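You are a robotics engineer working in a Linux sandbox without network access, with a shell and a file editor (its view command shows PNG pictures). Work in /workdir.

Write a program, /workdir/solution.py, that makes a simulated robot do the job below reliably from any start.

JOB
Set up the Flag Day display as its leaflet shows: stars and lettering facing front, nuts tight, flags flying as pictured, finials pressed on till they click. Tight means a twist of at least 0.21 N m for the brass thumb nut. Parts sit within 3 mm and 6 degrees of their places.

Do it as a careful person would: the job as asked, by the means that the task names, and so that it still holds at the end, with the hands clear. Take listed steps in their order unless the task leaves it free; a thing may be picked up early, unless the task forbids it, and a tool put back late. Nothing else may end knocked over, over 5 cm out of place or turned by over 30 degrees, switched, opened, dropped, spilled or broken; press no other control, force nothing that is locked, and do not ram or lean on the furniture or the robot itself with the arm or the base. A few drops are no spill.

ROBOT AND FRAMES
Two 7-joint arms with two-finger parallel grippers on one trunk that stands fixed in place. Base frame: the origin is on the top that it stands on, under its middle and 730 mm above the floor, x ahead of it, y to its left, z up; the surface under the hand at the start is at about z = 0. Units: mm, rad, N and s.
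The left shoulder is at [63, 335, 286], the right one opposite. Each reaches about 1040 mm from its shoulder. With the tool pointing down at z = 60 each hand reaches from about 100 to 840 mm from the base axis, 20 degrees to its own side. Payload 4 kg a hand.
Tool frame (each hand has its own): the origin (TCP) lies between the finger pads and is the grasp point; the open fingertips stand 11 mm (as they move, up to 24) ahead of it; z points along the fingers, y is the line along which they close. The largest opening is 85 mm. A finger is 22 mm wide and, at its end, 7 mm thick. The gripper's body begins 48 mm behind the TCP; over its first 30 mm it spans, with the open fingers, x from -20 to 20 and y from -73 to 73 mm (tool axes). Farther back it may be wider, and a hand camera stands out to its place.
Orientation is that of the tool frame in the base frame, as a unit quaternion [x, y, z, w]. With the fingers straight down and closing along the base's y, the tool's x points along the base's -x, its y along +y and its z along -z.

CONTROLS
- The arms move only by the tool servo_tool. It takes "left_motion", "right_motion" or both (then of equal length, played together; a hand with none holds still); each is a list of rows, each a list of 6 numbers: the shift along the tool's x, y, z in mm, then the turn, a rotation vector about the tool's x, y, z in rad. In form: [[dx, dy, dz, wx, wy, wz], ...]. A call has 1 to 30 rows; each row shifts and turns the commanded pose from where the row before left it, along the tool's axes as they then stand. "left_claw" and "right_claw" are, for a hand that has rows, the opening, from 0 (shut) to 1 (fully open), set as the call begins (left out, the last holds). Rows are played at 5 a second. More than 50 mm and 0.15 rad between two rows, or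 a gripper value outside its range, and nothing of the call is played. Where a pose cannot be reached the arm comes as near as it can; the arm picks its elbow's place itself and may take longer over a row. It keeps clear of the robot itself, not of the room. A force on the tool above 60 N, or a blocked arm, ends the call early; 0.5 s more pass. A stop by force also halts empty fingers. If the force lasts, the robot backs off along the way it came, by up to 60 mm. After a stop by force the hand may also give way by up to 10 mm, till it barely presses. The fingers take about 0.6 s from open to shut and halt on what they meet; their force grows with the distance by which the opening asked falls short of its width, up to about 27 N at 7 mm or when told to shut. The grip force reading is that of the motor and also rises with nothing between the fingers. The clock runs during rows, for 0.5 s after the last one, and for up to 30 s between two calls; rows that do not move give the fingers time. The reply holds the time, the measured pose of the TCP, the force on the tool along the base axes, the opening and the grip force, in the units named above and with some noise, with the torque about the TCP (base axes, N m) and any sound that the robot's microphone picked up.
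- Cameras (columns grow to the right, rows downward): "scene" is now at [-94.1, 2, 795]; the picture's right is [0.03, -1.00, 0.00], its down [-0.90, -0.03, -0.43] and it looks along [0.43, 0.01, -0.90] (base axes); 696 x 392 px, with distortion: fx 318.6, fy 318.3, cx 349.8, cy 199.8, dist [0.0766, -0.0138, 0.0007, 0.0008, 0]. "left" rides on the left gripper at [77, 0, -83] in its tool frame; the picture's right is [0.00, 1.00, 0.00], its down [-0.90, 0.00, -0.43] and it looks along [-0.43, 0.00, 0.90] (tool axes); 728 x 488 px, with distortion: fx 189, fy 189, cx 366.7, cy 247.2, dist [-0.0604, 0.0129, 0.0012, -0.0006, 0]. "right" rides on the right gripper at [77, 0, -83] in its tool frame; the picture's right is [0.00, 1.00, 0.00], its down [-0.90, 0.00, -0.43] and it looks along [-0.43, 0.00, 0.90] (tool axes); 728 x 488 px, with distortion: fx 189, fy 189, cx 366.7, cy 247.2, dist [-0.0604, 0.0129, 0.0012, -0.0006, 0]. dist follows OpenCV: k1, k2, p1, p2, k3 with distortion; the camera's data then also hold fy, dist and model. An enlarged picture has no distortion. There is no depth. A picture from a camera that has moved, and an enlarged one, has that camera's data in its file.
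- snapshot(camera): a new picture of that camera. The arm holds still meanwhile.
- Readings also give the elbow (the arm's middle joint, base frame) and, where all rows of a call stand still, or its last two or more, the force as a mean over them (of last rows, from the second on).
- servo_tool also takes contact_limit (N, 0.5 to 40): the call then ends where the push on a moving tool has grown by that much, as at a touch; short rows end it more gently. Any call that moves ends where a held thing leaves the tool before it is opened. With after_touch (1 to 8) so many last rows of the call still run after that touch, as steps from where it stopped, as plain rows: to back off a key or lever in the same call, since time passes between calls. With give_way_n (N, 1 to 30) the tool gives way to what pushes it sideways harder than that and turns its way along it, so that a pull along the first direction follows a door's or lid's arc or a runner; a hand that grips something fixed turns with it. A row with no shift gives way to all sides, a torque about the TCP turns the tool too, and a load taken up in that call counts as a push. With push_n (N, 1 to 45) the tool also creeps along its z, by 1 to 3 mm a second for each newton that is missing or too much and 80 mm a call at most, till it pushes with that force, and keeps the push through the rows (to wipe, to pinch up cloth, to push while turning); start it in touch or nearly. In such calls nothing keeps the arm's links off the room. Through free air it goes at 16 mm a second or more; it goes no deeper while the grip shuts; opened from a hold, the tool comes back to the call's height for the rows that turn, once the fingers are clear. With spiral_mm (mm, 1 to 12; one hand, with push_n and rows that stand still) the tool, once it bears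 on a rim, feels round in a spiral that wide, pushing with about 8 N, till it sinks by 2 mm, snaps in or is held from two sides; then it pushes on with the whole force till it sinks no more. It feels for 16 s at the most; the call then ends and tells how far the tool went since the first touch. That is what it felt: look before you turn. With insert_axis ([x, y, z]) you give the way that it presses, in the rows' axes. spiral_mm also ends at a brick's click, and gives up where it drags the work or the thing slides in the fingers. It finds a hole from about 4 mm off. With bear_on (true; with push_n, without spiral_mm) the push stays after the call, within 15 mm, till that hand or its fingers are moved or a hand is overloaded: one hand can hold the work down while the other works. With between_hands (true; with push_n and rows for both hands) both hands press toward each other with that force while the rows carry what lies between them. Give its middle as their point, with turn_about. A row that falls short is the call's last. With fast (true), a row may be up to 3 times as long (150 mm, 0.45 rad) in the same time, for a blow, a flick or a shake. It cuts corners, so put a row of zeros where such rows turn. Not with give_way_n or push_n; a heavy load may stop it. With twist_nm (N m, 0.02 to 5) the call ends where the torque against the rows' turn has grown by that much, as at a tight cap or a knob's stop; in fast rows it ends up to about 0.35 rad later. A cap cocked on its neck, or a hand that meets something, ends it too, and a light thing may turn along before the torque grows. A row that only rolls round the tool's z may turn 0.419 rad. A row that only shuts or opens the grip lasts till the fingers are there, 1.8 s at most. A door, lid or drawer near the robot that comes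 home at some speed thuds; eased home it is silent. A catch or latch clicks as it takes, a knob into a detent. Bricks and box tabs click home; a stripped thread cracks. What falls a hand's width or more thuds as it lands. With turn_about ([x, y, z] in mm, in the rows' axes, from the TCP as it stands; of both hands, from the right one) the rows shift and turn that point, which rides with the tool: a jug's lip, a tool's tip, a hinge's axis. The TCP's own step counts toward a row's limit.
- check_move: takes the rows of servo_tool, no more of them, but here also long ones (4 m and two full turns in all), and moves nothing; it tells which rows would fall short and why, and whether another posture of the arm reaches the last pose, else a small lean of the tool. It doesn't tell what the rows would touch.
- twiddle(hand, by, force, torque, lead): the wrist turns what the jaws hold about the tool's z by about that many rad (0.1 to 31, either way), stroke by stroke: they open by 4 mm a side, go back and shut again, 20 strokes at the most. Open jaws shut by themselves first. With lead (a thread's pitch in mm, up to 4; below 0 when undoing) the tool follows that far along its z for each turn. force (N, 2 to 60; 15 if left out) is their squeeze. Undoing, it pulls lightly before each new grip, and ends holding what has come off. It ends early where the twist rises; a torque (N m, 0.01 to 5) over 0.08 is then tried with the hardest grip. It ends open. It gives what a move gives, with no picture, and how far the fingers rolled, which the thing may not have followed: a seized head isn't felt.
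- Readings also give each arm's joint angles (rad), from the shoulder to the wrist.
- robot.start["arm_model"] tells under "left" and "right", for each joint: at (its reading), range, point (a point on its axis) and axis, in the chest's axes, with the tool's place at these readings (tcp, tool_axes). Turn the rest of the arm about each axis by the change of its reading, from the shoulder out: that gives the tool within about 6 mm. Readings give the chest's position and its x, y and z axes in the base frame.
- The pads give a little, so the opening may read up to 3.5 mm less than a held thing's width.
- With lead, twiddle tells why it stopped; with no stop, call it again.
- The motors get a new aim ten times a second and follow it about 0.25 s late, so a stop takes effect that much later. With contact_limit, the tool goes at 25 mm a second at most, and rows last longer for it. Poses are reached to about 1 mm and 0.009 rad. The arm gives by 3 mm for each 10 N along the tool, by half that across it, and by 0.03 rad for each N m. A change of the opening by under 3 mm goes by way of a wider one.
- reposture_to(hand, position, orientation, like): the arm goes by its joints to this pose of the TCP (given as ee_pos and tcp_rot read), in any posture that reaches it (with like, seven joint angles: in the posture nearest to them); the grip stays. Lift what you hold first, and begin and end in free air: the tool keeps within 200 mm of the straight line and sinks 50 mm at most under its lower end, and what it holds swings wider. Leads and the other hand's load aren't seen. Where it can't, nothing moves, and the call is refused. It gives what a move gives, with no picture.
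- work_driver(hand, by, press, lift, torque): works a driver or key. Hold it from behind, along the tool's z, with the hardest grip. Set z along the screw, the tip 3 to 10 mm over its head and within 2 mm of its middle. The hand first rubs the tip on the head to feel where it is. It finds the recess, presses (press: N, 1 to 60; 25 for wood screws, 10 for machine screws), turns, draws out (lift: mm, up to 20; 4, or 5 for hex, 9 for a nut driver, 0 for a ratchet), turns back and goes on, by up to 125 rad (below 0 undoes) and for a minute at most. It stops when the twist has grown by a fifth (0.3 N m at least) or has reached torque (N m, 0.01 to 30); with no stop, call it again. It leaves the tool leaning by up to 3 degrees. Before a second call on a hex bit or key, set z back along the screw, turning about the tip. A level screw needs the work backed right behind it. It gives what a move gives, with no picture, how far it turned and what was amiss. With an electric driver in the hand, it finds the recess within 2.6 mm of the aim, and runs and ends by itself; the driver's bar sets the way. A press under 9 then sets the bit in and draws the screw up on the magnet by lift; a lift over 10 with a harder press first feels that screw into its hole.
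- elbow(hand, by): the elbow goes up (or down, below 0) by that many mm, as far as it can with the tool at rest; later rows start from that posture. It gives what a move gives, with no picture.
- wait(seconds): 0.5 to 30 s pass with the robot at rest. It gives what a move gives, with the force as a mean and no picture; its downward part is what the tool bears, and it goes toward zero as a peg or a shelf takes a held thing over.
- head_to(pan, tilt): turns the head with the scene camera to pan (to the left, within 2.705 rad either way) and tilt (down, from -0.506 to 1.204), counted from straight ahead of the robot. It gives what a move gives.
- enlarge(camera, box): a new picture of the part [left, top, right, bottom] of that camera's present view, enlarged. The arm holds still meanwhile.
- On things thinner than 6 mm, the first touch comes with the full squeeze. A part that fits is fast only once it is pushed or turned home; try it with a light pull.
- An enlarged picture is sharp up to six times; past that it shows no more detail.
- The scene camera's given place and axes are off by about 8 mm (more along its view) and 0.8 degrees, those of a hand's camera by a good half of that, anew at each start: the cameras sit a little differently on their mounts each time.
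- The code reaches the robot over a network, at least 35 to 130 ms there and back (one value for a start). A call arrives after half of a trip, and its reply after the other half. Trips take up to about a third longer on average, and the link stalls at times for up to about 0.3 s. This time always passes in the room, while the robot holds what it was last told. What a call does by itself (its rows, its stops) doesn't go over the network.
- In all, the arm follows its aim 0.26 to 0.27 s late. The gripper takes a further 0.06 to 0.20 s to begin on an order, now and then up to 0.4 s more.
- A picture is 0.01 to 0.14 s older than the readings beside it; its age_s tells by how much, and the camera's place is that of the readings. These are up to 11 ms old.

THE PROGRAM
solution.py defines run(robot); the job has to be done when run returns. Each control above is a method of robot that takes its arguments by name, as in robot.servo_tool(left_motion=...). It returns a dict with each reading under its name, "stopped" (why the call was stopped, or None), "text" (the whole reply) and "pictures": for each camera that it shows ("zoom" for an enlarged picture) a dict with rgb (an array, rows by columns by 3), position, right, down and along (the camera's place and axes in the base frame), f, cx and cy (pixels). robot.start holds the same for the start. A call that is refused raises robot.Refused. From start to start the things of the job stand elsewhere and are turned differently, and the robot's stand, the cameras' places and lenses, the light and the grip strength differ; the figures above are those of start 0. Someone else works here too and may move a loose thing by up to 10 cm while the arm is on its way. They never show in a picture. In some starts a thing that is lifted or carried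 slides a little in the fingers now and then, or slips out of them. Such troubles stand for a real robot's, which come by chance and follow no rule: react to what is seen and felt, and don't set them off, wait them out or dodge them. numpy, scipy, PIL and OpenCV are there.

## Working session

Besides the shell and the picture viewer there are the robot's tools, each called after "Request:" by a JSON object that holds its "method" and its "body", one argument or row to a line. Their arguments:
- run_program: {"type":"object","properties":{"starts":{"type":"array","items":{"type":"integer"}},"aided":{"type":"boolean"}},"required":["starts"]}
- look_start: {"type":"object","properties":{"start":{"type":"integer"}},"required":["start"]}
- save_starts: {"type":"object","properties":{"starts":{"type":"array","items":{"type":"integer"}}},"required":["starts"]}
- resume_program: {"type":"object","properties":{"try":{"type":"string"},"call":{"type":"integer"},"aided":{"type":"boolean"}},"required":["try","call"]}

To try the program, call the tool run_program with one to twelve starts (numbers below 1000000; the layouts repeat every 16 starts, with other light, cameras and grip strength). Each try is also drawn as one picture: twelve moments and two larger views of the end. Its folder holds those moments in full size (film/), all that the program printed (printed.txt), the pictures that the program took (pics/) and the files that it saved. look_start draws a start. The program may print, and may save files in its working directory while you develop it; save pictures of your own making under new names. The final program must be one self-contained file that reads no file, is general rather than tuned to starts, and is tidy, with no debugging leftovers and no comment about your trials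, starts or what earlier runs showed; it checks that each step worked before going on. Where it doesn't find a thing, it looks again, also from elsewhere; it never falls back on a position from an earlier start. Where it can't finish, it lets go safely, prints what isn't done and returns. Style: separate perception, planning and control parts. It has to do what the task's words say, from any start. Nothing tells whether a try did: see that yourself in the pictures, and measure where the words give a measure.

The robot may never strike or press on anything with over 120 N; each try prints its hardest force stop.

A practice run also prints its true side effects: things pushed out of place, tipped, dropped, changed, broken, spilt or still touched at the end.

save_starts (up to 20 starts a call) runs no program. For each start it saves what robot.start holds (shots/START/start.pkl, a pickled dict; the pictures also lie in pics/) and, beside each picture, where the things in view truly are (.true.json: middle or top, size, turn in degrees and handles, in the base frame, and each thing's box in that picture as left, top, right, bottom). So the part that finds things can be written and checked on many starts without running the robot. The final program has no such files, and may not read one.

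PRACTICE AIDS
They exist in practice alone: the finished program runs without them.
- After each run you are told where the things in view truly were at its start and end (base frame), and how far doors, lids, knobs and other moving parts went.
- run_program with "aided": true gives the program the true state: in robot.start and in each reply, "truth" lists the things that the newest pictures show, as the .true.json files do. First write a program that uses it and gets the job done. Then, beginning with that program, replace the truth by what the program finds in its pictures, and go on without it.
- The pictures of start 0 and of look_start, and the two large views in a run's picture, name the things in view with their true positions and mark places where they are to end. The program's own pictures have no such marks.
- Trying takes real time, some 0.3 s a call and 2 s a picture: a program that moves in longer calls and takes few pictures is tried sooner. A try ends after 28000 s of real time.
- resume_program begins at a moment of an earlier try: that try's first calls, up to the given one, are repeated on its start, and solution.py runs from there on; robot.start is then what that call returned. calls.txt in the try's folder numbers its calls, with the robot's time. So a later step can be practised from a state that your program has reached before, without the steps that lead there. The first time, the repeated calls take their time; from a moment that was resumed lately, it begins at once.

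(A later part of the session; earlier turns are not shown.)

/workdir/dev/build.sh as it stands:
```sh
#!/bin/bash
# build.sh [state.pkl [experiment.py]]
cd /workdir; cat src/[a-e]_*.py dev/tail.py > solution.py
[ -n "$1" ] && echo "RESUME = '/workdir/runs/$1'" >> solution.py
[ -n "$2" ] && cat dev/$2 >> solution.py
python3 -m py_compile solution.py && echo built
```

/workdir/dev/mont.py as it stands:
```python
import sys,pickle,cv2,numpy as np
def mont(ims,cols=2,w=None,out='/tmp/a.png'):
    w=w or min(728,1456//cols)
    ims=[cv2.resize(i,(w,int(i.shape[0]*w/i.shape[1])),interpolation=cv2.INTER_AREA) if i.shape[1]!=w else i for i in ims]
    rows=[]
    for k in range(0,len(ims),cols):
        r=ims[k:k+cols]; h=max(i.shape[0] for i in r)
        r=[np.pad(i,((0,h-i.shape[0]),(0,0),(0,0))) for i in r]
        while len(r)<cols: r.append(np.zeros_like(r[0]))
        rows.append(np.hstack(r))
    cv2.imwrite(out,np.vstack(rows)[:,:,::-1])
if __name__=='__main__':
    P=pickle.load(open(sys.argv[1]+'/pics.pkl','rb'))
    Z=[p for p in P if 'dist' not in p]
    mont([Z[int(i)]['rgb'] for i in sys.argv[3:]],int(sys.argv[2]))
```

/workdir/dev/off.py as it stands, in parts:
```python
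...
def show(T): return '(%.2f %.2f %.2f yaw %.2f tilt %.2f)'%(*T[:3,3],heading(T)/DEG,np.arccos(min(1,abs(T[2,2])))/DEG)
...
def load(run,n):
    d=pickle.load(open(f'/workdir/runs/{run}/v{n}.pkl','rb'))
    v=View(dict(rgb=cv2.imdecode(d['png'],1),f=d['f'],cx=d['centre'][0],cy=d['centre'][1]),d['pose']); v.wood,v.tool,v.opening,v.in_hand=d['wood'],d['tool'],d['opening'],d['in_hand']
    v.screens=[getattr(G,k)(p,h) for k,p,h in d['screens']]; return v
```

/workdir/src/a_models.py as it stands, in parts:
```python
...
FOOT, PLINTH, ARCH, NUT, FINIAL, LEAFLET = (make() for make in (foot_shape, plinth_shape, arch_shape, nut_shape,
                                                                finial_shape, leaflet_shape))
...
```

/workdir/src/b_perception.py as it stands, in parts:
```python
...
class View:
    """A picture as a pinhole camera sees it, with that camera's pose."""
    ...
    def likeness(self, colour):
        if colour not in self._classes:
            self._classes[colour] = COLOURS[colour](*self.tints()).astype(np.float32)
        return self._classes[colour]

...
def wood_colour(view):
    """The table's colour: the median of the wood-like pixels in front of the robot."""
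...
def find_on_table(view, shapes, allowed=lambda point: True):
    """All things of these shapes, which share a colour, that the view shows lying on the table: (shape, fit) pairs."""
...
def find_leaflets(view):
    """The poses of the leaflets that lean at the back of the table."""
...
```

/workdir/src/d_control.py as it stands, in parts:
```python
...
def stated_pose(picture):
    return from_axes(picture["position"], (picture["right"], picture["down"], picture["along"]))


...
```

```bash
cd /workdir && cat src/c_planning.py
```

```text
# ======================================================================================
# Planning
# ======================================================================================

class Setback(Exception):
    """An attempt went wrong in a way that another attempt may mend."""


@dataclass(eq=False)
class Thing:
    shape: Shape
    pose: np.ndarray
    certainty: float = 0.0      # how much of its outline the best picture confirmed

    def boxes(self):
        return [box.moved(self.pose) for box in self.shape.boxes]


class Arm:
    """One arm's kinematics. Postures come in arrays, one row of seven joint angles each."""
    LOWEST = np.array([-2.8, -1.2, -2.8, 0.3, -2.6, 0.2, -2.9])
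    HIGHEST = np.array([2.8, 2.0, 2.8, 2.47, 2.6, 1.98, 2.9])
    SWIVELS = (0.0, -0.6, 0.6, -1.2, 1.2)

    def __init__(self, side, model, chest):
        self.side, self.zero = side, np.array(model["at"])
        self.points = carry(chest, model["point"])
        self.axes = unit(np.array(model["axis"]) @ chest[:3, :3].T)
        self.tool = chest @ from_axes(model["tcp"], model["tool_axes"])
        self.spin = np.sign(self.axes[0, 2])
        self.parked = np.array([self.spin * (0.7 if side == "left" else 0.0), -0.25, 0.0, 1.5, 0.0, 1.89, 0.0])

    def forward(self, postures):
        """The tool's poses, and the points and directions of the joints' axes."""
        motion = np.tile(np.eye(4), (len(postures), 1, 1))
        points, axes = [], []
        for point, axis, angle in zip(self.points, self.axes, (postures - self.zero).T):
            points.append(motion[:, :3, :3] @ point + motion[:, :3, 3])
            axes.append(motion[:, :3, :3] @ axis)
            step = np.tile(np.eye(4), (len(postures), 1, 1))
            step[:, :3, :3] = Rotation.from_rotvec(angle[:, None] * axis).as_matrix()
            step[:, :3, 3] = point - step[:, :3, :3] @ point
            motion = motion @ step
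        return motion @ self.tool, np.stack(points, axis=1), np.stack(axes, axis=1)

    def solve(self, tools, swivel):
        """Postures that reach the poses with the third joint at swivel, and their strain (infinite if out of reach)."""
        wrists = tools[:, :3, 3] - WRIST_BACK * tools[:, :3, 2] - self.points[1]
        postures = np.tile([0.0, 0.4, 0.0, 1.6, 0.0, 1.1, 0.0], (len(tools), 1))
        postures[:, 0], postures[:, 2] = self.spin * np.arctan2(wrists[:, 1], wrists[:, 0]), swivel
        free, open_ = [0, 1, 3, 4, 5], np.arange(len(tools))
        for _ in range(18):
            now, points, axes = self.forward(postures[open_])
            goal, pointing = tools[open_], now[:, None, :3, 2]
            miss = np.c_[(goal[:, :3, 3] - now[:, :3, 3]) / 300, goal[:, :3, 2] - now[:, :3, 2]]
            slopes = np.concatenate([np.cross(axes, now[:, None, :3, 3] - points) / 300, np.cross(axes, pointing)], axis=2)[:, free]
            step = np.linalg.solve(slopes @ slopes.transpose(0, 2, 1) + 2e-3 * np.eye(5), slopes @ miss[:, :, None])[:, :, 0]
            postures[np.ix_(open_, free)] += step / np.maximum(1, np.abs(step).max(axis=1, keepdims=True) / 0.5)
            open_ = open_[np.abs(miss).max(axis=1) > 3e-3]
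            if not len(open_):
                break
        now, _, axes = self.forward(postures)
        x_now, x_goal = now[:, :3, 0], tools[:, :3, 0]
        postures[:, 6] = np.arctan2((np.cross(x_now, x_goal) * axes[:, 6]).sum(axis=1), (x_now * x_goal).sum(axis=1))
        slack = np.minimum(postures - self.LOWEST, self.HIGHEST - postures)
        strain = 0.4 * (np.clip(1 - slack / 0.3, 0, 1) ** 2).sum(axis=1) + 0.15 * np.abs(swivel)
        strain[(slack < 0).any(axis=1)] = np.inf
        strain[open_] = np.inf
        return postures, strain

    def joints(self, postures):
        """Shoulder, elbow, wrist and flange."""
        tools, points, _ = self.forward(postures)
        return points[:, 1], points[:, 3], points[:, 5], tools[:, :3, 3] - 175 * tools[:, :3, 2]

    def link_balls(self, postures):
        shoulder, elbow, wrist, flange = self.joints(postures)
        links = ((shoulder, elbow, 7), (elbow, wrist, 6), (wrist, flange, 3))
        centres = [start + share * (end - start) for start, end, count in links for share in np.arange(1, count + 1) / count]
        return np.stack(centres[2:], axis=1), np.array([50] * 4 + [62] + [46] * 5 + [54] + [42] * 3, float)

    def boxes(self, posture):
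        shoulder, elbow, wrist, flange = (point[0] for point in self.joints(posture[None]))
        tool = self.forward(posture[None])[0][0]
        return [Box.along(shoulder * (1, 1, 0), shoulder, 55), Box.along(shoulder, elbow, 58), Box.along(elbow, wrist, 52),
                Box.along(wrist, flange, 48), Box.spanning((-58, 104), (-73, 73), (-190, 24)).moved(tool)]


def crowding(centres, radii, margins, boxes):
    """For each row of balls, how far they intrude on their margins around the boxes; infinite where they would touch."""
    cost, middles = np.zeros(len(centres)), centres.mean(axis=1)
    nearby = (np.linalg.norm(centres - middles[:, None], axis=2) + radii + margins).max(axis=1)
    for box in boxes:
        rows = np.flatnonzero((box.gaps(middles) < nearby) & np.isfinite(cost))
        gaps = box.gaps(centres[rows]) - radii
        cost[rows] += np.where(gaps.min(axis=1) < 0.3, np.inf, np.maximum(1 - (gaps / margins).min(axis=1), 0) ** 2)
    return cost


def hand_crowding(tools, bulk, boxes, extra=0.0):
    """The crowding of balls that ride with the tool: those near the fingertips need the least margin."""
    margins = np.clip(4 + 0.1 * (20 - bulk[:, 2]), 4, 30) + extra
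    return crowding(carry_each(tools, bulk[:, :3]), bulk[:, 3], margins, boxes)


def arm_crowding(arm, postures, boxes):
    centres, radii = arm.link_balls(postures)
    return crowding(centres, radii, np.full(len(radii), 45.0), boxes)


def rate(arm, strokes, bulk, boxes):
    """The cost of each stroke (a few tool poses that are passed in one posture), and the posture for its last pose."""
    count, length = strokes.shape[:2]
    cost = hand_crowding(strokes.reshape(-1, 4, 4), bulk, boxes).reshape(count, length).max(axis=1)
    best, chosen = np.full(count, np.inf), np.zeros((count, 7))
    for swivel in Arm.SWIVELS:
        rows = np.flatnonzero(np.isfinite(cost) & (best > 0.15 * abs(swivel) + 0.05))
        if len(rows):
            postures, strain = arm.solve(strokes[rows].reshape(-1, 4, 4), swivel)
            valid = np.isfinite(strain)
            strain[valid] += arm_crowding(arm, postures[valid], boxes)
            strain, postures = strain.reshape(-1, length).max(axis=1), postures.reshape(-1, length, 7)
            strain[np.ptp(postures, axis=1).max(axis=1) > 1.5] = np.inf
            better = strain < best[rows]
            best[rows[better]], chosen[rows[better]] = strain[better], postures[better, -1]
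    return cost + best, chosen


# ---- Grips ----

@dataclass(eq=False)
class Grip:
    tool: np.ndarray        # the tool's pose in the part's frame
    cost: float


def grip_at(tips, azimuth, tilt, width, cost=0.0):
    """A grip with the fingertips at that point of the part, turned about its z and tilted about the closing line."""
    tool = shift(*tips) @ turn(azimuth * Z) @ TOOL_DOWN @ turn(tilt * DEG * Y) @ shift(z=-fingertip(width))
    return Grip(tool, cost + 0.25 * (tilt / 30) ** 2)


def corner_drop(tilt):
    """How far below the middle of a tilted fingertip its corner lies."""
    return 9.0 * abs(np.sin(tilt * DEG))


def plinth_grips():
    return [grip_at((x, 0, 2 + corner_drop(tilt)), azimuth, tilt, 58, (x / 80) ** 2)
            for x, azimuth, tilt in product((-75, -60, -40, -20, 0, 20, 40, 60, 75), (0, np.pi), (-30, -15, 0, 15, 30))]


def arch_grips():
    return [grip_at((x, 0, z), azimuth, tilt, 54, (x / 50) ** 2 + (z - 22) / 60)
            for x, z, azimuth, tilt in product((-25, 0, 25), (22, 36), (0, np.pi), (-40, -25, -12, 0, 12, 25, 40))]


def nut_grips():
    return [grip_at((0, 0, 3), 0, 0, 27)]


def plaque_grips():
    return [grip_at((x, 0, z), azimuth, tilt, 6, (x / 60) ** 2 + (z - 22) / 40)
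            for x, z, azimuth, tilt in product((-38, -30, 30, 38), (26, 30, 34), (0, np.pi), range(-40, 41, 10))]


def flag_grips(shape):
    """At the top of the staff: with the fingers on both sides of the banner, or in its plane and above it."""
    top = STAFF_LENGTH[shape.colour]
    astride = [grip_at((0, 0, top - depth), azimuth, tilt, 8, 0.02 * (24 - depth))
               for depth, azimuth, tilt in product((24, 17, 11), (0, np.pi), range(-44, 45, 11))]
    above = [grip_at((0, y, top - 13 + corner_drop(tilt)), azimuth, tilt, 8, 0.15 + 0.02 * abs(y))
             for y, azimuth, tilt in product((-4, 0, 4), (np.pi / 2, -np.pi / 2), range(-45, 46, 15))]
    return astride + above


def finial_grips():
    return [grip_at((x, 0, z + corner_drop(tilt)), 0, tilt, 16, 0.03 * abs(x) + 0.03 * (z - 3))
            for x, z, tilt in product((-3, 0, 3), (3, 9), range(-45, 46, 15))]


def likes_of(shape, pose):
    """The poses in which a thing of that shape looks and works the same."""
    count = {FINIAL: 24, NUT: 12, PLINTH: 2}.get(shape, 1)
    angles = np.linspace(0, 2 * np.pi, count, endpoint=False)
    return np.array([pose @ turn(angle * Z) for angle in angles])


@dataclass(eq=False)
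class Reach:
    """A way to get at a part: its pose (one of its likes) and the posture in which the hand hovers over it."""
    part: np.ndarray
    hover: np.ndarray
    posture: np.ndarray
    cost: float


def best_reaches(arm, grips, parts, way, bulk, boxes):
    """For each grip the best of the part's poses; way(tool) is the shift from there to where the hand hovers."""
    tools = [part @ grip for grip in grips for part in parts]
    strokes = np.array([[frame(share * way(tool)) @ tool for share in (0.0, 0.3, 1.0)] for tool in tools])
    cost, postures = rate(arm, strokes, bulk, boxes)
    cost = cost + 0.03 * np.abs(postures[:, 6])
    rows = np.arange(len(grips)) * len(parts) + cost.reshape(len(grips), -1).argmin(axis=1)
    return [Reach(parts[row % len(parts)], strokes[row, -1], postures[row], cost[row]) for row in rows]


def best_viewpoint(arm, target, span, boxes, azimuth=None):
    """A pose, with its posture and cost, from which the hand's camera sees the target from about that far."""
    options = list(product(np.arange(12) * 30 * DEG, (0, -20 * DEG, 20 * DEG, -40 * DEG, 40 * DEG), (1.0, 0.8)))
    tools = np.array([shift(*target) @ turn(yaw * Z) @ TOOL_DOWN @ turn(tilt * Y) @ shift(-55, 0, 83 - share * span)
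                      for yaw, tilt, share in options])
    cost, postures = rate(arm, tools[:, None], hand_balls(FULL_OPENING) + (0, 0, 0, 12), boxes)
    yaw, tilt, share = np.transpose(options)
    cost += tilt ** 2 + (1 - share) + (0.1 * np.abs(postures[:, 6]) if azimuth is None else 1 - np.cos(yaw - azimuth))
    best = cost.argmin()
    return tools[best], postures[best], cost[best]


# ---- Routes ----

def swing_costs(arm, starts, ends, bulk, boxes, samples=32):
    """The cost of going by the joints from each start posture to its end posture."""
    postures = np.linspace(starts, ends, samples, axis=1).reshape(-1, 7)
    tools = arm.forward(postures)[0]
    cost = 2 * hand_crowding(tools, bulk + (0, 0, 0, 5), boxes, extra=22.0) + arm_crowding(arm, postures, boxes)
    cost, places = cost.reshape(-1, samples), tools[:, :3, 3].reshape(-1, samples, 3)
    line = np.linspace(places[:, 0], places[:, -1], samples, axis=1)
    astray = (places[:, :, 2].min(axis=1) < line[:, :, 2].min(axis=1) - 40) | (np.linalg.norm(places - line, axis=2).max(axis=1) > 170)
    return np.where(astray, np.inf, cost.max(axis=1) + cost.mean(axis=1))


def exits(arm, tool, posture, bulk, boxes):
    """Postures out in the open that straight moves from the tool's pose lead to, and the cost of each move."""
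    slants = [unit(np.array([np.cos(a), np.sin(a), 0.5])) for a in np.arange(8) * 45 * DEG]
    ways, lengths = np.array([Z, -tool[:3, 2]] + slants), np.arange(0, 301, 10.0)
    tools = np.array([frame(length * way) @ tool for way in ways for length in lengths])
    postures, strain = arm.solve(tools, posture[2])
    cost = hand_crowding(tools, bulk, boxes) + arm_crowding(arm, postures, boxes)
    cost[~np.isfinite(strain) | (np.abs(postures - posture).max(axis=1) > 1.5)] = np.inf
    cost, postures = cost.reshape(len(ways), -1), postures.reshape(len(ways), -1, 7)
    cost[:, 0], postures[:, 0] = 0.0, posture
    cost = np.maximum.accumulate(cost, axis=1) + lengths / 1000
    stops = [0, 3, 6, 10, 14, 19, 24, 30]
    others, toll = postures[1:, stops[1:]].reshape(-1, 7), cost[1:, stops[1:]].ravel() + 0.15
    best = np.argsort(toll + swing_costs(arm, others, others, bulk, boxes, samples=1))[:3]
    postures, cost = np.vstack([postures[0, stops], others[best]]), np.append(cost[0, stops], toll[best])
    return postures[np.isfinite(cost)], cost[np.isfinite(cost)]


def plan_route(arm, start, start_posture, goal, goal_posture, bulk, boxes):
    """Straight out, across by the joints (if that is better, by way of a further posture) and straight in.
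    Returns the postures between these legs."""
    def table(starts, ends):
        pairs = np.array(list(product(starts, ends)))
        return swing_costs(arm, pairs[:, 0], pairs[:, 1], bulk, boxes).reshape(len(starts), len(ends))

    outs, out_cost = exits(arm, start, start_posture, bulk, boxes)
    ins, in_cost = exits(arm, goal, goal_posture, bulk, boxes)
    direct = out_cost[:, None] + table(outs, ins) + in_cost
    i, j = np.unravel_index(direct.argmin(), direct.shape)
    best, route = direct[i, j], [outs[i], ins[j]]
    if best > 0.9:
        random = np.random.default_rng(0)
        vias = outs[-1] + random.uniform(size=(400, 1)) * (ins[-1] - outs[-1]) + (0, -0.2, 0, 0, 0, 0, 0)
        vias = np.clip(vias + random.normal(size=vias.shape) * (0.25, 0.25, 0, 0.3, 0.2, 0.2, 0.8), Arm.LOWEST, Arm.HIGHEST)
        vias = vias[swing_costs(arm, vias, vias, bulk, boxes, samples=1) < 0.2][:30]
        if len(vias):
            first, second = out_cost[:, None] + table(outs, vias), in_cost[:, None] + table(ins, vias)
            total = first.min(axis=0) + second.min(axis=0) + 0.3
            k = total.argmin()
            if total[k] < best:
                best, route = total[k], [outs[first[:, k].argmin()], vias[k], ins[second[:, k].argmin()]]
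    if not np.isfinite(best):
        raise Setback(f"no clear route for the {arm.side} arm")
    return np.array(route)


# ---- The steps of the leaflet ----

HOVER = 55.0        # how high over a loose part the hand stops to look


@dataclass(eq=False)
class Step:
    name: str
    shape: Shape
    base: "Step"            # the step of the part that this one goes on
    seat: np.ndarray        # where the part ends, in the frame of that part
    entry: float = 0.0      # how far it slides along its z to get there
    grips: list = None
    width: float = 0.0      # of the part between the fingers
    play: float = 12.0      # by how much more the fingers open around it
    thing: Thing = None     # the part, once it is in place

    def goal(self):
        return self.base.thing.pose @ self.seat


def banner_set(colour, lean):
    """The inner banners are set a little towards the back, so that a finger fits between each and the next staff."""
    return 0.0 if colour == "red" else 3 * DEG * (-1 if lean < 0 else 1)


def leaflet_steps():
    """The foot's step, and the others in the leaflet's order; the steps of one list may be taken in any order."""
    ear_top = FOOT_TOP + PLINTH_HEIGHT + EAR_HEIGHT
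    foot = Step("foot", FOOT, None, None)
    plinth = Step("plinth", PLINTH, foot, shift(0, STUD_Y, FOOT_TOP), STUD_TOP - FOOT_TOP, plinth_grips(), 58)
    arch = Step("arch", ARCH, foot, shift(0, STUD_Y, ear_top - EAR_HEIGHT), STUD_TOP - ear_top + EAR_HEIGHT, arch_grips(), 54)
    nuts = [Step(f"{side} nut", NUT, foot, shift(x, STUD_Y, ear_top), STUD_TOP - ear_top, nut_grips(), 27)
            for side, x in (("left", -STUD_X), ("right", STUD_X))]
    plaque = Step("plaque", PLAQUE, foot, shift(0, SLOT_Y, FOOT_TOP - SLOT_DEPTH), SLOT_DEPTH, plaque_grips(), 6)
    flags = [Step(f"{'' if lean == 0 else 'right ' if lean > 0 else 'left '}{colour} flag", FLAGS[colour], arch,
                  socket_mouth(lean, y) @ shift(z=-SOCKET_DEPTH) @ turn(banner_set(colour, lean) * Z), SOCKET_DEPTH,
                  flag_grips(FLAGS[colour]), 8, 14) for colour, lean, y in SOCKETS]
    finials = [Step(f"finial of the {flag.name}", FINIAL, flag, shift(z=STAFF_LENGTH[flag.shape.colour] - FINIAL_SOCKET),
                    FINIAL_SOCKET, finial_grips(), 16) for flag in reversed(flags)]
    return foot, [[plinth], [arch], nuts, [plaque], flags[:1], flags[1:3], flags[3:], finials]


class Room:
    """What is known of the table: the foot, the loose and the mounted parts, and what else is in the way."""

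    def __init__(self, right_limit):
        self.foot, self.leaflets, self.loose, self.mounted, self.stands = None, [], [], [], []
        self.right_limit = right_limit      # the arms keep to the left of this y, for the wall's sake

    def things(self):
        return ([self.foot] if self.foot else []) + self.leaflets + self.loose + self.mounted

    def boxes(self, without=None):
        far = (-2000, 2000)
        boxes = TRUNK + self.stands + [Box.spanning(far, far, (-500, -2)), Box.spanning(far, (-2000, self.right_limit), far)]
        if self.foot is None:
            return boxes + [Box.spanning((120, 900), far, (0, 200)), Box.spanning((610, 900), far, (0, 270))]
        boxes.append(Box.spanning((60, 900), (self.foot.pose[1, 3] + 520, 2000), (0, 80)))
        return boxes + [box for thing in self.things() if thing is not without for box in thing.boxes()]

    def move_foot(self, pose):
        """Takes a new measure of the foot; what is mounted on it goes along."""
        motion = pose @ inverse(self.foot.pose)
        for thing in [self.foot] + self.mounted:
            thing.pose = motion @ thing.pose


@dataclass(eq=False)
class Plan:
    arm: Arm
    step: Step
    thing: Thing
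    grip: np.ndarray
    pick: Reach
    cost: float


def pick_reaches(arm, step, grips, pose, boxes):
    """Parts in a holder are approached from straight above, the others along the fingers."""
    def way(tool):
        return HOVER * (Z if pose[2, 3] > 2 else -tool[:3, 2])

    return best_reaches(arm, grips, likes_of(step.shape, pose), way, hand_balls(step.width + step.play), boxes)


def seat_reaches(arm, step, grips, boxes):
    way = (step.entry + 20) * step.goal()[:3, 2]
    return best_reaches(arm, grips, likes_of(step.shape, step.goal()), lambda tool: way, hand_balls(step.width), boxes)


def plan_stage(arms, tolls, steps, things, room):
    """Shares out the things among steps that take the same kind of part, and plans the first of these steps.
    tolls tells for each arm what it costs to bring it into play."""
    grips = steps[0].grips
    tools, plans = [grip.tool for grip in grips], {}
    for arm, other in zip(arms, reversed(arms)):
        parked = other.boxes(other.parked)
        seats = [seat_reaches(arm, step, tools, room.boxes() + parked) for step in steps]
        picks = [pick_reaches(arm, steps[0], tools, thing.pose, room.boxes(without=thing) + parked) for thing in things]
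        for (i, step), (j, thing) in product(enumerate(steps), enumerate(things)):
            costs = [grip.cost + pick.cost + seat.cost for grip, pick, seat in zip(grips, picks[j], seats[i])]
            best = int(np.argmin(costs))
            plan = Plan(arm, step, thing, tools[best], picks[j][best], costs[best] + tolls[arm.side])
            plans[i, j] = min(plan, plans.get((i, j), plan), key=lambda option: option.cost)
    table = np.array([[min(plans[i, j].cost, 100.0) for j in range(len(things))] for i in range(len(steps))])
    chosen = [plans[pair] for pair in zip(*linear_sum_assignment(table)) if np.isfinite(plans[pair].cost)]
    if not chosen:
        raise Setback(f"no way to take a part for the {steps[0].name} and seat it")
    return min(chosen, key=lambda plan: tolls[plan.arm.side])


def carried_bulk(shape, in_hand, opening):
    held = shape.balls.copy()
    held[:, :3] = carry(in_hand, held[:, :3])
    return np.vstack([hand_balls(opening), held])
```

```bash
cd /workdir && cat src/d_control.py src/e_job.py
```

```text
# ======================================================================================
# Control
# ======================================================================================

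STILL = [0.0] * 6


class Link:
    """Calls the robot and keeps its newest readings."""

    def __init__(self, robot):
        self.robot, self.readings = robot, dict(robot.start)

    def call(self, control, **arguments):
        try:
            reply = getattr(self.robot, control)(**arguments)
        except self.robot.Refused as refusal:
            raise Setback(f"{control} was refused: {refusal}") from refusal
        self.readings.update(reply)
        return reply


def stated_pose(picture):
    return from_axes(picture["position"], (picture["right"], picture["down"], picture["along"]))


class Camera:
    def __init__(self, link, name):
        self.link, self.name = link, name
        self.first = link.readings["pictures"][name]
        self.wood = None

    def take(self, pose, points):
        """A picture, enlarged so that it just holds the points if any are given; pose is where the camera is."""
        if points is None:
            return self.link.call("snapshot", camera=self.name)["pictures"][self.name]
        local = carry(inverse(pose), points)
        rays = np.c_[np.clip(local[:, :2] / np.maximum(local[:, 2:], 1.0), -2, 2), np.ones(len(local))]
        lens = np.array([[self.first["f"], 0, self.first["cx"]], [0, self.first["fy"], self.first["cy"]], [0, 0, 1]])
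        pixels = cv2.projectPoints(rays, np.zeros(3), np.zeros(3), lens, np.asarray(self.first["dist"], float))[0][:, 0]
        size = np.array(self.first["rgb"].shape[1::-1])
        low, high = np.clip(pixels.min(axis=0), 0, size), np.clip(pixels.max(axis=0), 0, size)
        span = size * np.clip(((high - low) / size).max(), 1 / 6, 1)
        corner = np.clip((low + high - span) / 2, 0, size - span)
        return self.link.call("enlarge", camera=self.name, box=[int(n) for n in (*corner, *(corner + span))])["pictures"]["zoom"]

    def view(self, picture, pose):
        view = View(picture, pose)
        if self.wood is None:
            self.wood = wood_colour(view)
        view.wood = self.wood
        return view


class Head:
    def __init__(self, link):
        self.link, self.camera = link, Camera(link, "scene")

    def look(self, pan):
        self.link.call("head_to", pan=float(pan), tilt=1.05)
        picture = self.camera.take(None, None)
        return self.camera.view(picture, stated_pose(picture))


def rows_between(start, goal, pace):
    """Rows of servo_tool for the straight way between two poses, at most pace mm each."""
    count = int(np.ceil(max(distance(start, goal) / pace, angle_between(start, goal) / 0.12, 1e-3)))
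    poses = [blend(start, goal, share) for share in np.linspace(0, 1, count + 1)]
    steps = [inverse(a) @ b for a, b in zip(poses, poses[1:])]
    return [[float(value) for value in (*step[:3, 3], *rotation_vector(step))] for step in steps]


class Hand:
    """One arm with its gripper and its camera."""

    def __init__(self, link, side):
        self.link, self.side, self.camera = link, side, Camera(link, side)
        self.arm = Arm(side, link.readings["arm_model"][side], from_axes(link.readings["chest position"], link.readings["chest axes"]))
        self.stated_mount = inverse(self.arm.forward(self.posture[None])[0][0]) @ stated_pose(self.camera.first)
        self.mount, self.calibrated = self.stated_mount, False
        self.load, self.in_hand = None, None        # the shape that is held, and its pose in the tool frame

    def reading(self, name):
        return np.array(self.link.readings[f"{self.side}_{name}"], float)

    @property
    def tool(self):
        return frame(self.reading("ee_pos"), Rotation.from_quat(self.reading("tcp_rot")).as_matrix())

    @property
    def posture(self):
        return self.reading("joint angles")

    @property
    def opening(self):
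        return float(self.reading("gripper_width"))

    def bulk(self):
        return carried_bulk(self.load, self.in_hand, self.opening) if self.load else hand_balls(self.opening)

    def rightmost(self):
        """The least y of the arm and its hand."""
        centres, radii = self.arm.link_balls(self.posture[None])
        bulk = self.bulk()
        return min((centres[0, :, 1] - radii).min(), (carry(self.tool, bulk[:, :3])[:, 1] - bulk[:, 3]).min())

    def look(self, points=None, screens=()):
        """A view of the points. The picture's axes tell the tool's turn more finely than its reading does."""
        picture = self.camera.take(self.tool @ self.mount, points)
        tool = frame(self.reading("ee_pos"), (stated_pose(picture) @ inverse(self.stated_mount))[:3, :3])
        view = self.camera.view(picture, tool @ self.mount)
        view.tool, view.screens = tool, [box.moved(tool) for box in hand_boxes(self.opening)] + list(screens)
        return view

    def play(self, rows, opening=None, **options):
        if opening is not None:
            options[f"{self.side}_claw"] = float(np.clip(opening / FULL_OPENING, 0, 1))
        reply = self.link.call("servo_tool", **{f"{self.side}_motion": rows}, **options)
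        if reply["stopped"] and "contact_limit" not in options:
            raise Setback(f"the {self.side} arm was stopped: {reply['stopped']}")
        return reply

    def glide(self, goal, pace=30.0, opening=None):
        """Goes straight to the pose."""
        rows = rows_between(self.tool, goal, pace) + [STILL]
        for first in range(0, len(rows), 30):
            self.play(rows[first:first + 30], opening)
        if distance(self.tool, goal) > 12:
            raise Setback(f"the {self.side} arm fell short of its goal")

    def settle(self, goal, tolerance=0.3):
        """Glides to the pose and takes out what is left of the error."""
        for _ in range(5):
            if max(distance(self.tool, goal), 100 * angle_between(self.tool, goal)) < tolerance:
                break
            self.glide(goal, 15.0)

    def feel_towards(self, goal, force, pace=5.0, **options):
        """Goes straight towards the pose till it is there or meets that force. Returns the reply."""
        rows = rows_between(self.tool, goal, max(pace, distance(self.tool, goal) / 28))
        return self.play(rows, contact_limit=force, **options)

    def swing(self, posture):
        tool = self.arm.forward(posture[None])[0][0]
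        reply = self.link.call("reposture_to", hand=self.side, position=tool[:3, 3].tolist(), like=posture.tolist(),
                               orientation=Rotation.from_matrix(tool[:3, :3]).as_quat().tolist())
        if reply["stopped"] or distance(self.tool, tool) > 12:
            raise Setback(f"the {self.side} arm did not get across: {reply['stopped']}")

    def travel(self, goal, posture, boxes):
        """Takes the tool, with what it holds, around the boxes to the pose."""
        if np.abs(posture - self.posture).max() < 0.12 and distance(self.tool, goal) < 25:
            return self.glide(goal)
        route = plan_route(self.arm, self.tool, self.posture, goal, posture, self.bulk(), boxes)
        out = self.arm.forward(route[:1])[0][0]
        if distance(self.tool, out) > 5:
            self.glide(out)
        for stop in route[1:]:
            self.swing(stop)
        if distance(self.tool, goal) > 3:
            self.glide(goal)

    def set_fingers(self, opening):
        if abs(opening - self.opening) > 1.5:
            self.play([STILL] * 2, opening)

    def squeeze(self):
        self.play([STILL] * 3, 0.0)

    def holds(self, width):
        return width - 4.5 < self.opening < width + 2.5


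# ======================================================================================
# The job
# ======================================================================================

ATTEMPTS = 4


def around(pose, shape, margin):
    """The corners of the room that the shape takes in that pose, and a margin."""
    points = carry(pose, np.vstack([box.corners() for box in shape.boxes]))
    return np.vstack([points + margin * way for way in np.vstack([np.eye(3), -np.eye(3)])])


def square(centre, half, top=0.0):
    return block((centre[0] - half, centre[0] + half), (centre[1] - half, centre[1] + half), (0, top))


class Job:
    def __init__(self, robot):
        self.link = Link(robot)
        self.head, self.hands = Head(self.link), {side: Hand(self.link, side) for side in ("left", "right")}
        self.hand = None        # the hand that is at work; the other one is parked
        self.room = Room(min(-430.0, self.hands["right"].rightmost() - 12))
        self.foot, self.stages = leaflet_steps()

    # ---- Getting about ----

    def obstacles(self, hand, without=None):
        other = next(other for other in self.hands.values() if other is not hand)
        return self.room.boxes(without) + other.arm.boxes(other.posture)

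    def park(self, hand):
        if np.abs(hand.posture - hand.arm.parked)[:6].max() > 0.1:
            posture = np.append(hand.arm.parked[:6], 0.0)
            hand.travel(hand.arm.forward(posture[None])[0][0], posture, self.obstacles(hand))

    def take_over(self, side):
        """Brings that hand into play."""
        if self.hand is not self.hands[side]:
            if self.hand:
                self.park(self.hand)
            self.hand = self.hands[side]
        if not self.hand.calibrated:
            self.calibrate()

    def go_to_view(self, target, span, azimuth=None):
        tool, posture, cost = best_viewpoint(self.hand.arm, target, span, self.obstacles(self.hand), azimuth)
        if not np.isfinite(cost):
            raise Setback("no place to look from")
        self.hand.travel(tool, posture, self.obstacles(self.hand))

    # ---- Looking ----

    def screens(self):
        return TRUNK + [box for leaflet in self.room.leaflets for box in leaflet.boxes()[:1]]

    def find_foot(self):
        """Finds the foot and the leaflets with the head's camera."""
        for pan in (-0.15, 0.3, -0.6):
            view = self.head.look(pan)
            leaflets = [Thing(LEAFLET, pose) for pose in find_leaflets(view)]
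            view.screens = TRUNK + [box for hand in self.hands.values() for box in hand.arm.boxes(hand.posture)]
            view.screens += [leaflet.boxes()[0] for leaflet in leaflets]
            fits = [fit for _, fit in find_on_table(view, [FOOT], lambda point: 100 < point[0] < 650)]
            if fits and leaflets:
                self.foot.thing = self.room.foot = Thing(FOOT, max(fits, key=lambda fit: fit.count).pose)
                self.room.leaflets = leaflets
                return
        raise Setback("the foot is not in sight")

    def calibrate(self):
        """Measures where the hand's camera really sits, and where the foot is, from views around the foot."""
        hand, foot, views = self.hand, self.room.foot, []
        hand.set_fingers(FULL_OPENING)
        for offset, azimuth in ((0, -90), (-75, 180), (75, 180), (0, 90)):
            self.go_to_view(foot.pose[:3, 3] + offset * Y, 260, azimuth * DEG)
            if hand.camera.wood is None:
                hand.look()
            mounted = [box for thing in self.room.mounted for box in thing.boxes()]
            views.append(hand.look(around(foot.pose, FOOT, 30), self.screens() + mounted))
        guesses = [fit.pose for view in views[1:3] for _, fit in find_on_table(view, [FOOT])] if not self.room.mounted else []
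        guess = min(guesses, key=lambda pose: distance(pose, foot.pose), default=foot.pose)
        fit, mount = fit_mount(views, hand.mount, guess)
        for view in views:
            view.pose = view.tool @ mount
        pose = face_by_holes(FOOT, views, fit.pose) if not self.room.mounted else fit.pose
        if not fit.holds(0.6) or pose is None:
            raise Setback("the foot is not clear in the pictures")
        fit, hand.mount = fit_mount(views, mount, pose)
        hand.calibrated = True
        self.room.move_foot(fit.pose)

    def note(self, shape, fit, views):
        """Enters a loose part that was seen, or sharpens what is known of it."""
        pose = fit.pose
        if shape is ARCH:
            pose = face_by_holes(ARCH, views, pose)
        if shape is PLAQUE:
            pose = face_by_lettering(views, pose)
        known = [thing for thing in self.room.loose if thing.shape is shape and distance(thing.pose, fit.pose) < 15]
        if pose is not None and all(thing.certainty < fit.count for thing in known):
            self.room.loose = [thing for thing in self.room.loose if thing not in known] + [Thing(shape, pose, fit.count)]

    def on_free_table(self, point):
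        in_front = all(carry(inverse(leaflet.pose), point)[1] < 0 or abs(carry(inverse(leaflet.pose), point)[0]) > LEAFLET_HALF
                       for leaflet in self.room.leaflets)
        return in_front and 30 < point[0] < 720 and self.room.foot.boxes()[0].gaps(point) > 5

    def scan(self, centre):
        """Looks at the table around that spot and notes the loose parts on it."""
        self.go_to_view(centre, 330)
        view = self.hand.look(square(centre, 170), self.screens())
        for shapes in ([PLINTH], [ARCH], [NUT, FINIAL], [PLAQUE_IN_HOLDER]):
            for shape, fit in find_on_table(view, shapes, self.on_free_table):
                self.note(PLAQUE if shape is PLAQUE_IN_HOLDER else shape, fit, [view])
        return view

    def survey(self):
        foot = self.room.foot.pose[:3, 3]
        for dx, dy in ((110, 0), (-130, 0), (-40, 250)):
            self.scan(foot + (dx, dy, 0))
        self.scan_rack()

    def scan_rack(self):
        centre = self.room.foot.pose[:3, 3] - 260 * Y
        views = []
        for dx in (130, -130):
            self.go_to_view(centre + (dx, 60, 100), 300)
            views.append(self.hand.look(square(centre, 190, 190), self.screens()))
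        xs, ys = np.arange(80, 620, 2.0), np.arange(centre[1] - 200, centre[1] + 130, 2.0)
        self.room.loose = [thing for thing in self.room.loose if thing.shape not in FLAGS.values()]
        for colour, shape in FLAGS.items():
            for fit in find_staffs(views, colour, xs, ys):
                pose, agreement = find_banner(shape, views, fit.pose, 60 * DEG)
                trace("staff", colour, pose, fit.support, fit.count, agreement)
                if agreement > 0.4:
                    self.room.loose.append(Thing(shape, pose, fit.count))
                    self.room.stands.append(Box.spanning((-28, 28), (-40, 40), (0, RACK_TOP)).moved(on_table(*pose[:2, 3], heading(pose))))
                    self.room.right_limit = min(self.room.right_limit, pose[1, 3] - 130)

    # ---- One step ----

    def fetch(self, plan):
        """Picks the part up."""
        hand, step, thing = self.hand, plan.step, plan.thing
        hand.set_fingers(step.width + step.play)
        hand.travel(plan.pick.hover, plan.pick.posture, self.obstacles(hand))
        view = hand.look(around(thing.pose, step.shape, 12), self.screens())
        if step.shape in FLAGS.values():
            fit = fit_racked(step.shape, [view], plan.pick.part, 6)
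        else:
            fit = fit_on_table(PLAQUE_IN_HOLDER if step.shape is PLAQUE else step.shape, [view], plan.pick.part, 8)
        trace("pick", step.name, plan.pick.part, fit, show=(view, step.shape, fit.pose))
        if not fit.holds(0.4):
            raise Setback(f"the part for the {step.name} is not where it was")
        goal = fit.pose @ plan.grip
        hand.feel_towards(shift(z=1.0) @ goal, 6.0)
        hand.settle(goal, 0.6)
        hand.squeeze()
        if not hand.holds(step.width):
            raise Setback(f"the fingers missed the part for the {step.name}")
        self.room.loose.remove(thing)
        hand.load, hand.in_hand = step.shape, inverse(plan.grip)
        trace("gripped", inverse(plan.grip) @ inverse(inverse(hand.tool) @ fit.pose))
        hand.glide(frame((12 if fit.pose[2, 3] < 2 else 36) * fit.pose[:3, 2]) @ hand.tool, 10.0)

    def measure_grip(self, step):
        hand = self.hand
        if not hand.holds(step.width):
            raise Setback(f"the {step.name} slipped out of the fingers")
        view = hand.look(around(hand.tool @ hand.in_hand, step.shape, 8))
        pads = view.tool @ shift(z=fingertip(step.width) - 8)
        fit = fit_pose(step.shape, [view], view.tool @ hand.in_hand, pads, (3, 0.7, 3, 0.01, 0.06, 0.005), 6)
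        trace("in hand", fit, show=(view, step.shape, fit.pose))
        if not fit.holds(0.4):
            raise Setback(f"the {step.name} is not seen in the fingers")
        hand.in_hand = inverse(view.tool) @ fit.pose

    def measure_base(self, step):
        hand, base = self.hand, step.base.thing
        screens = [box.moved(hand.tool @ hand.in_hand) for box in step.shape.boxes]
        if base.shape is FOOT:
            screens += [box for thing in self.room.mounted for box in thing.boxes()]
        if base.shape in FLAGS.values():
            view = hand.look(square(step.goal()[:3, 3], 25) + step.goal()[2, 3] * Z, screens)
            fit = fit_pose(base.shape, [view], base.pose, base.pose @ shift(z=SOCKET_DEPTH / 2), (0.3, 0.3, 0, 0.015, 0.015, 0), 4)
        else:
            view = hand.look(around(base.pose, base.shape, 10), screens)
            fit = fit_pose(base.shape, [view], base.pose, base.pose, (1, 1, 0, 0, 0, 0.01), 4)
        trace("base", fit, show=(view, base.shape, fit.pose))
        if not fit.holds(0.4):
            raise Setback(f"the {step.base.name} is not where it was")
        if base.shape is FOOT:
            self.room.move_foot(fit.pose)
        base.pose = fit.pose

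    def height_left(self, goal):
        """How far the held part still is from that seat, along its way in."""
        return (inverse(goal) @ self.hand.tool @ self.hand.in_hand)[2, 3]

    def mount(self, step):
        hand = self.hand
        reach = seat_reaches(hand.arm, step, [inverse(hand.in_hand)], self.obstacles(hand))[0]
        like = inverse(step.goal()) @ reach.part
        hand.travel(reach.hover, reach.posture, self.obstacles(hand))
        self.measure_grip(step)
        self.measure_base(step)
        goal = step.goal() @ like

        def tool_at(height):
            return goal @ shift(z=height) @ inverse(hand.in_hand)

        checkpoint(self, step=step, goal=goal)
        hand.settle(tool_at(step.entry + 3))
        hand.feel_towards(tool_at(-3 if step.shape in (PLINTH, ARCH, NUT) else -12), 5.0, 2.0)
        trace("touch", inverse(goal) @ hand.tool @ hand.in_hand)
        if step.shape is NUT:
            self.link.call("twiddle", hand=hand.side, by=31, force=15, torque=0.3, lead=1.0)
            trace("twiddled", inverse(goal) @ hand.tool @ hand.in_hand)
        else:
            for force in (10.0, 15.0):
                hand.feel_towards(frame(-6 * goal[:3, 2]) @ hand.tool, force, 1.0)
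                trace("pressed", inverse(goal) @ hand.tool @ hand.in_hand)
                if step.shape is not FINIAL:
                    break
        hand.set_fingers(step.width + 4)
        hand.load = None
        hand.glide(frame(45 * goal[:3, 2]) @ hand.tool, 10.0)
        step.thing = Thing(step.shape, step.goal())
        self.room.mounted.append(step.thing)

    def do_stage(self, steps):
        while todo := [step for step in steps if step.thing is None]:
            checkpoint(self)
            things = [thing for thing in self.room.loose if thing.shape is todo[0].shape]
            tolls = {side: 0.0 if hand is self.hand else 0.25 if hand.calibrated else 0.5 for side, hand in self.hands.items()}
            plan = plan_stage([hand.arm for hand in self.hands.values()], tolls, todo, things, self.room)
            trace("plan", plan.step.name, plan.arm.side, plan.cost, plan.grip)
            self.take_over(plan.arm.side)
            self.fetch(plan)
            self.mount(plan.step)

    def prepare(self):
        for hand in self.hands.values():
            self.park(hand)
        self.find_foot()
        self.take_over("right")
        self.survey()
        for thing in self.room.things():
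            trace(thing.shape.name, thing.pose, thing.certainty)

    def do_all(self):
        if self.room.foot is None:
            self.prepare()
        for steps in self.stages:
            self.do_stage(steps)
        self.park(self.hand)


def run(robot):
    try:
        Job(robot).do_all()
    except Setback as setback:
        print(f"Not done: {setback}")
```

```bash
cd /workdir && dev/build.sh
```

```text
built
```

Request:
{"method": "run_program", "body": {
  "starts": [0]
}}

```text
start 0: the program ran to its end; ended at 24 s after 9 calls; force stops 0; side effects: none; picture: runs/011_start0/film.png
truly, at the start (base frame, mm): cast iron foot middle [348.0, -69.0, 27.0], turned -102.0 degrees; red plinth middle [265.0, 150.0, 6.0], turned -8.0 degrees; starred arch middle [235.0, 265.0, 32.0], turned 169.0 degrees; red-staffed tin flag middle [223.0, -399.0, 84.0], turned -66.0 degrees; blue-staffed tin flag middle [326.0, -353.0, 91.0], turned -66.0 degrees; white-staffed tin flag middle [428.0, -307.0, 99.0], turned -66.0 degrees; blue-staffed tin flag middle [377.0, -330.0, 91.0], turned -66.0 degrees; red-staffed tin flag middle [274.0, -376.0, 84.0], turned -66.0 degrees; flag day plaque middle [482.0, -39.0, 26.0], turned -79.0 degrees; gilt finial middle [220.0, 73.0, 17.0], turned -150.0 degrees; gilt finial middle [184.0, -49.0, 17.0], turned 157.0 degrees; gilt finial middle [206.0, 6.0, 17.0], turned 161.0 degrees; gilt finial middle [202.0, -91.0, 17.0], turned 179.0 degrees; gilt finial middle [230.0, -45.0, 17.0], turned -150.0 degrees; brass thumb nut middle [490.0, 74.0, 7.0], turned -176.0 degrees; brass thumb nut middle [487.0, -169.0, 7.0], turned -169.0 degrees
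truly, at the end (base frame, mm): cast iron foot middle [348.0, -69.0, 27.0], turned -102.0 degrees; red plinth middle [265.0, 150.0, 6.0], turned -8.0 degrees; starred arch middle [235.0, 265.0, 32.0], turned 169.0 degrees; red-staffed tin flag middle [223.0, -399.0, 84.0], turned -66.0 degrees; blue-staffed tin flag middle [326.0, -353.0, 91.0], turned -66.0 degrees; white-staffed tin flag middle [428.0, -307.0, 99.0], turned -66.0 degrees; blue-staffed tin flag middle [377.0, -330.0, 91.0], turned -66.0 degrees; red-staffed tin flag middle [274.0, -376.0, 84.0], turned -66.0 degrees; flag day plaque middle [482.0, -39.0, 26.0], turned -79.0 degrees; gilt finial middle [220.0, 73.0, 17.0], turned -150.0 degrees; gilt finial middle [184.0, -49.0, 17.0], turned 157.0 degrees; gilt finial middle [206.0, 6.0, 17.0], turned 161.0 degrees; gilt finial middle [202.0, -91.0, 17.0], turned 179.0 degrees; gilt finial middle [230.0, -45.0, 17.0], turned -150.0 degrees; brass thumb nut middle [490.0, 74.0, 7.0], turned -176.0 degrees; brass thumb nut middle [487.0, -169.0, 7.0], turned -169.0 degrees
Not done: the foot is not in sight
```

```bash
cd /workdir && cat runs/011_start0/log.txt; ls runs/011_start0 runs/011_start0/pics; cat dev/off.py
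```

```text
1 repos  l t8 p[209.7, 454.2, 482.9] F[1.0, 0.1, 0.0] w85.3 dq0.05 
2 servo  3r[0.08, 26.86, -13.42] r t9 p[417.0, -441.4, 296.6] F[-0.6, -0.4, 0.4] w85.1  right joints allow a turn about the tool's z of=[1.396, -5.934]
3 repos  r t18 p[254.6, -328.8, 483.1] F[0.1, -0.3, 0.0] w85.1 dq0.01 
4 head_ {'pan': -0.15, 'tilt': 1.05}
5 snaps {'camera': 'scene'}
6 head_ {'pan': 0.3, 'tilt': 1.05}
7 snaps {'camera': 'scene'}
8 head_ {'pan': -0.6, 'tilt': 1.05}
9 snaps {'camera': 'scene'}
END real 27 s
runs/011_start0:
calls.txt
film
film.png
log.txt
pics
printed.txt
solution.py

runs/011_start0/pics:
000_left.json
000_left.png
000_right.json
000_right.png
000_scene.json
000_scene.png
007_scene.json
007_scene.png
009_scene.json
009_scene.png
011_scene.json
011_scene.png
import sys,pickle,glob,time,types
G=types.ModuleType('G'); sys.modules['G']=G
exec(compile(''.join(open(f).read() for f in sorted(glob.glob('/workdir/src/[a-e]_*.py'))),'src','exec'),G.__dict__)
from G import *
from mont import mont
np.set_printoptions(precision=2,suppress=True,linewidth=200)
def overlay(v,items):
    im=v.rgb.copy()
    for shape,pose in items:
        pts,n,h=visible_edges(shape,inverse(v.pose)@pose,v)
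        for u,hh in zip(v.project(carry(pose,pts)),h): cv2.circle(im,(int(u[0]*16),int(u[1]*16)),12,(255,255,0) if hh else (0,255,0),-1,cv2.LINE_AA,4)
    return im
def show(T): return '(%.2f %.2f %.2f yaw %.2f tilt %.2f)'%(*T[:3,3],heading(T)/DEG,np.arccos(min(1,abs(T[2,2])))/DEG)
G.trace=lambda *a,**k: None
G.checkpoint=G.trace
def load(run,n):
    d=pickle.load(open(f'/workdir/runs/{run}/v{n}.pkl','rb'))
    v=View(dict(rgb=cv2.imdecode(d['png'],1),f=d['f'],cx=d['centre'][0],cy=d['centre'][1]),d['pose']); v.wood,v.tool,v.opening,v.in_hand=d['wood'],d['tool'],d['opening'],d['in_hand']
    v.screens=[getattr(G,k)(p,h) for k,p,h in d['screens']]; return v
```

```bash
cd /workdir && cat dev/mont.py; cat > /tmp/m.py <<'E'
import sys; sys.path.insert(0,'/workdir/dev')
import cv2,numpy as np
from mont import mont
ims=[cv2.imread(f)[:,:,::-1] for f in sys.argv[2:]]
mont(ims,int(sys.argv[1]))
E
python3 /tmp/m.py 2 runs/011_start0/pics/{000,007,009,011}_scene.png
```

```text
import sys,pickle,cv2,numpy as np
def mont(ims,cols=2,w=None,out='/tmp/a.png'):
    w=w or min(728,1456//cols)
    ims=[cv2.resize(i,(w,int(i.shape[0]*w/i.shape[1])),interpolation=cv2.INTER_AREA) if i.shape[1]!=w else i for i in ims]
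    rows=[]
    for k in range(0,len(ims),cols):
        r=ims[k:k+cols]; h=max(i.shape[0] for i in r)
        r=[np.pad(i,((0,h-i.shape[0]),(0,0),(0,0))) for i in r]
        while len(r)<cols: r.append(np.zeros_like(r[0]))
        rows.append(np.hstack(r))
    cv2.imwrite(out,np.vstack(rows)[:,:,::-1])
if __name__=='__main__':
    P=pickle.load(open(sys.argv[1]+'/pics.pkl','rb'))
    Z=[p for p in P if 'dist' not in p]
    mont([Z[int(i)]['rgb'] for i in sys.argv[3:]],int(sys.argv[2]))
```

View /tmp/a.png

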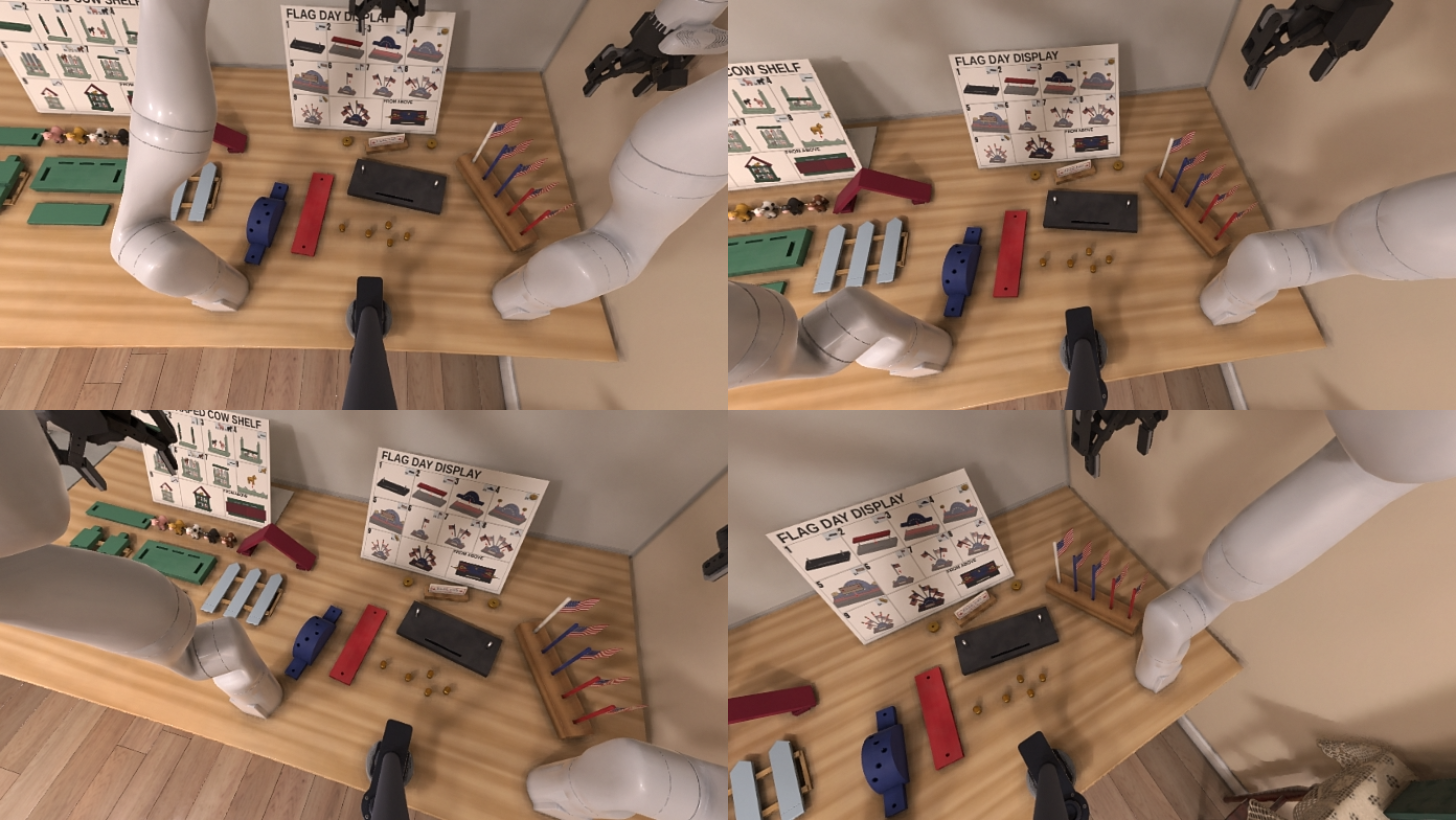

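```bash
cd /workdir && cat runs/011_start0/pics/007_scene.json; cat > dev/t18.py <<'E'
from off import *
import json
def pic(path):
    d=json.load(open(path+'.json')); d['rgb']=cv2.imread(path+'.png')[:,:,::-1]; return d
p=pic('/workdir/runs/011_start0/pics/007_scene'); print(p.keys())
S=pickle.load(open('/workdir/shots/0/start.pkl','rb')); print({k:v for k,v in S['pictures']['scene'].items() if k!='rgb'})
E
cd dev; python3 t18.py
```

```text
{"position": [-89.1, -10.7, 800.1], "right": [-0.15, -0.9887, 0.0], "down": [-0.8575, 0.1301, -0.4978], "along": [0.4922, -0.0747, -0.8673], "f": 318.6, "cx": 349.8, "cy": 199.8, "fy": 318.3, "dist": [0.0766, -0.0138, 0.0007, 0.0008, 0], "model": "radial", "age_s": 0.029}dict_keys(['position', 'right', 'down', 'along', 'f', 'cx', 'cy', 'fy', 'dist', 'model', 'age_s', 'rgb'])
{'position': array([-94.1,   2. , 795. ]), 'right': array([ 0.03, -1.  ,  0.  ]), 'down': array([-0.9 , -0.03, -0.43]), 'along': array([ 0.43,  0.01, -0.9 ]), 'f': 318.6, 'cx': 349.8, 'cy': 199.8, 'fy': 318.3, 'dist': array([ 0.08, -0.01,  0.  ,  0.  ,  0.  ]), 'model': 'radial', 'age_s': 0.039}
```

```bash
cd /workdir/dev && cat >> off.py <<'E'
import json
def pic(path):
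    d=json.load(open(path+'.json')); d['rgb']=cv2.imread(path+'.png')[:,:,::-1]; return d
E
cat > t18.py <<'E'
from off import *
p=pic('/workdir/runs/011_start0/pics/007_scene')
v=View(p,stated_pose(p)); v.wood=wood_colour(v); print(v.wood)
print([show(x) for x in find_leaflets(v)])
print([(show(f.pose),f.support) for _,f in find_on_table(v,[FOOT])])
mont([v.rgb]+[np.repeat((v.likeness(c)*255).astype(np.uint8)[...,None],3,2) for c in ('iron','white','gold')],2)
E
python3 t18.py
```

```text
[145.51 106.66  74.36]
['(540.00 24.00 0.00 yaw -93.00 tilt 0.00)']
[('(356.13 -70.33 0.00 yaw 77.77 tilt 0.00)', 0.5217391304347826)]
```

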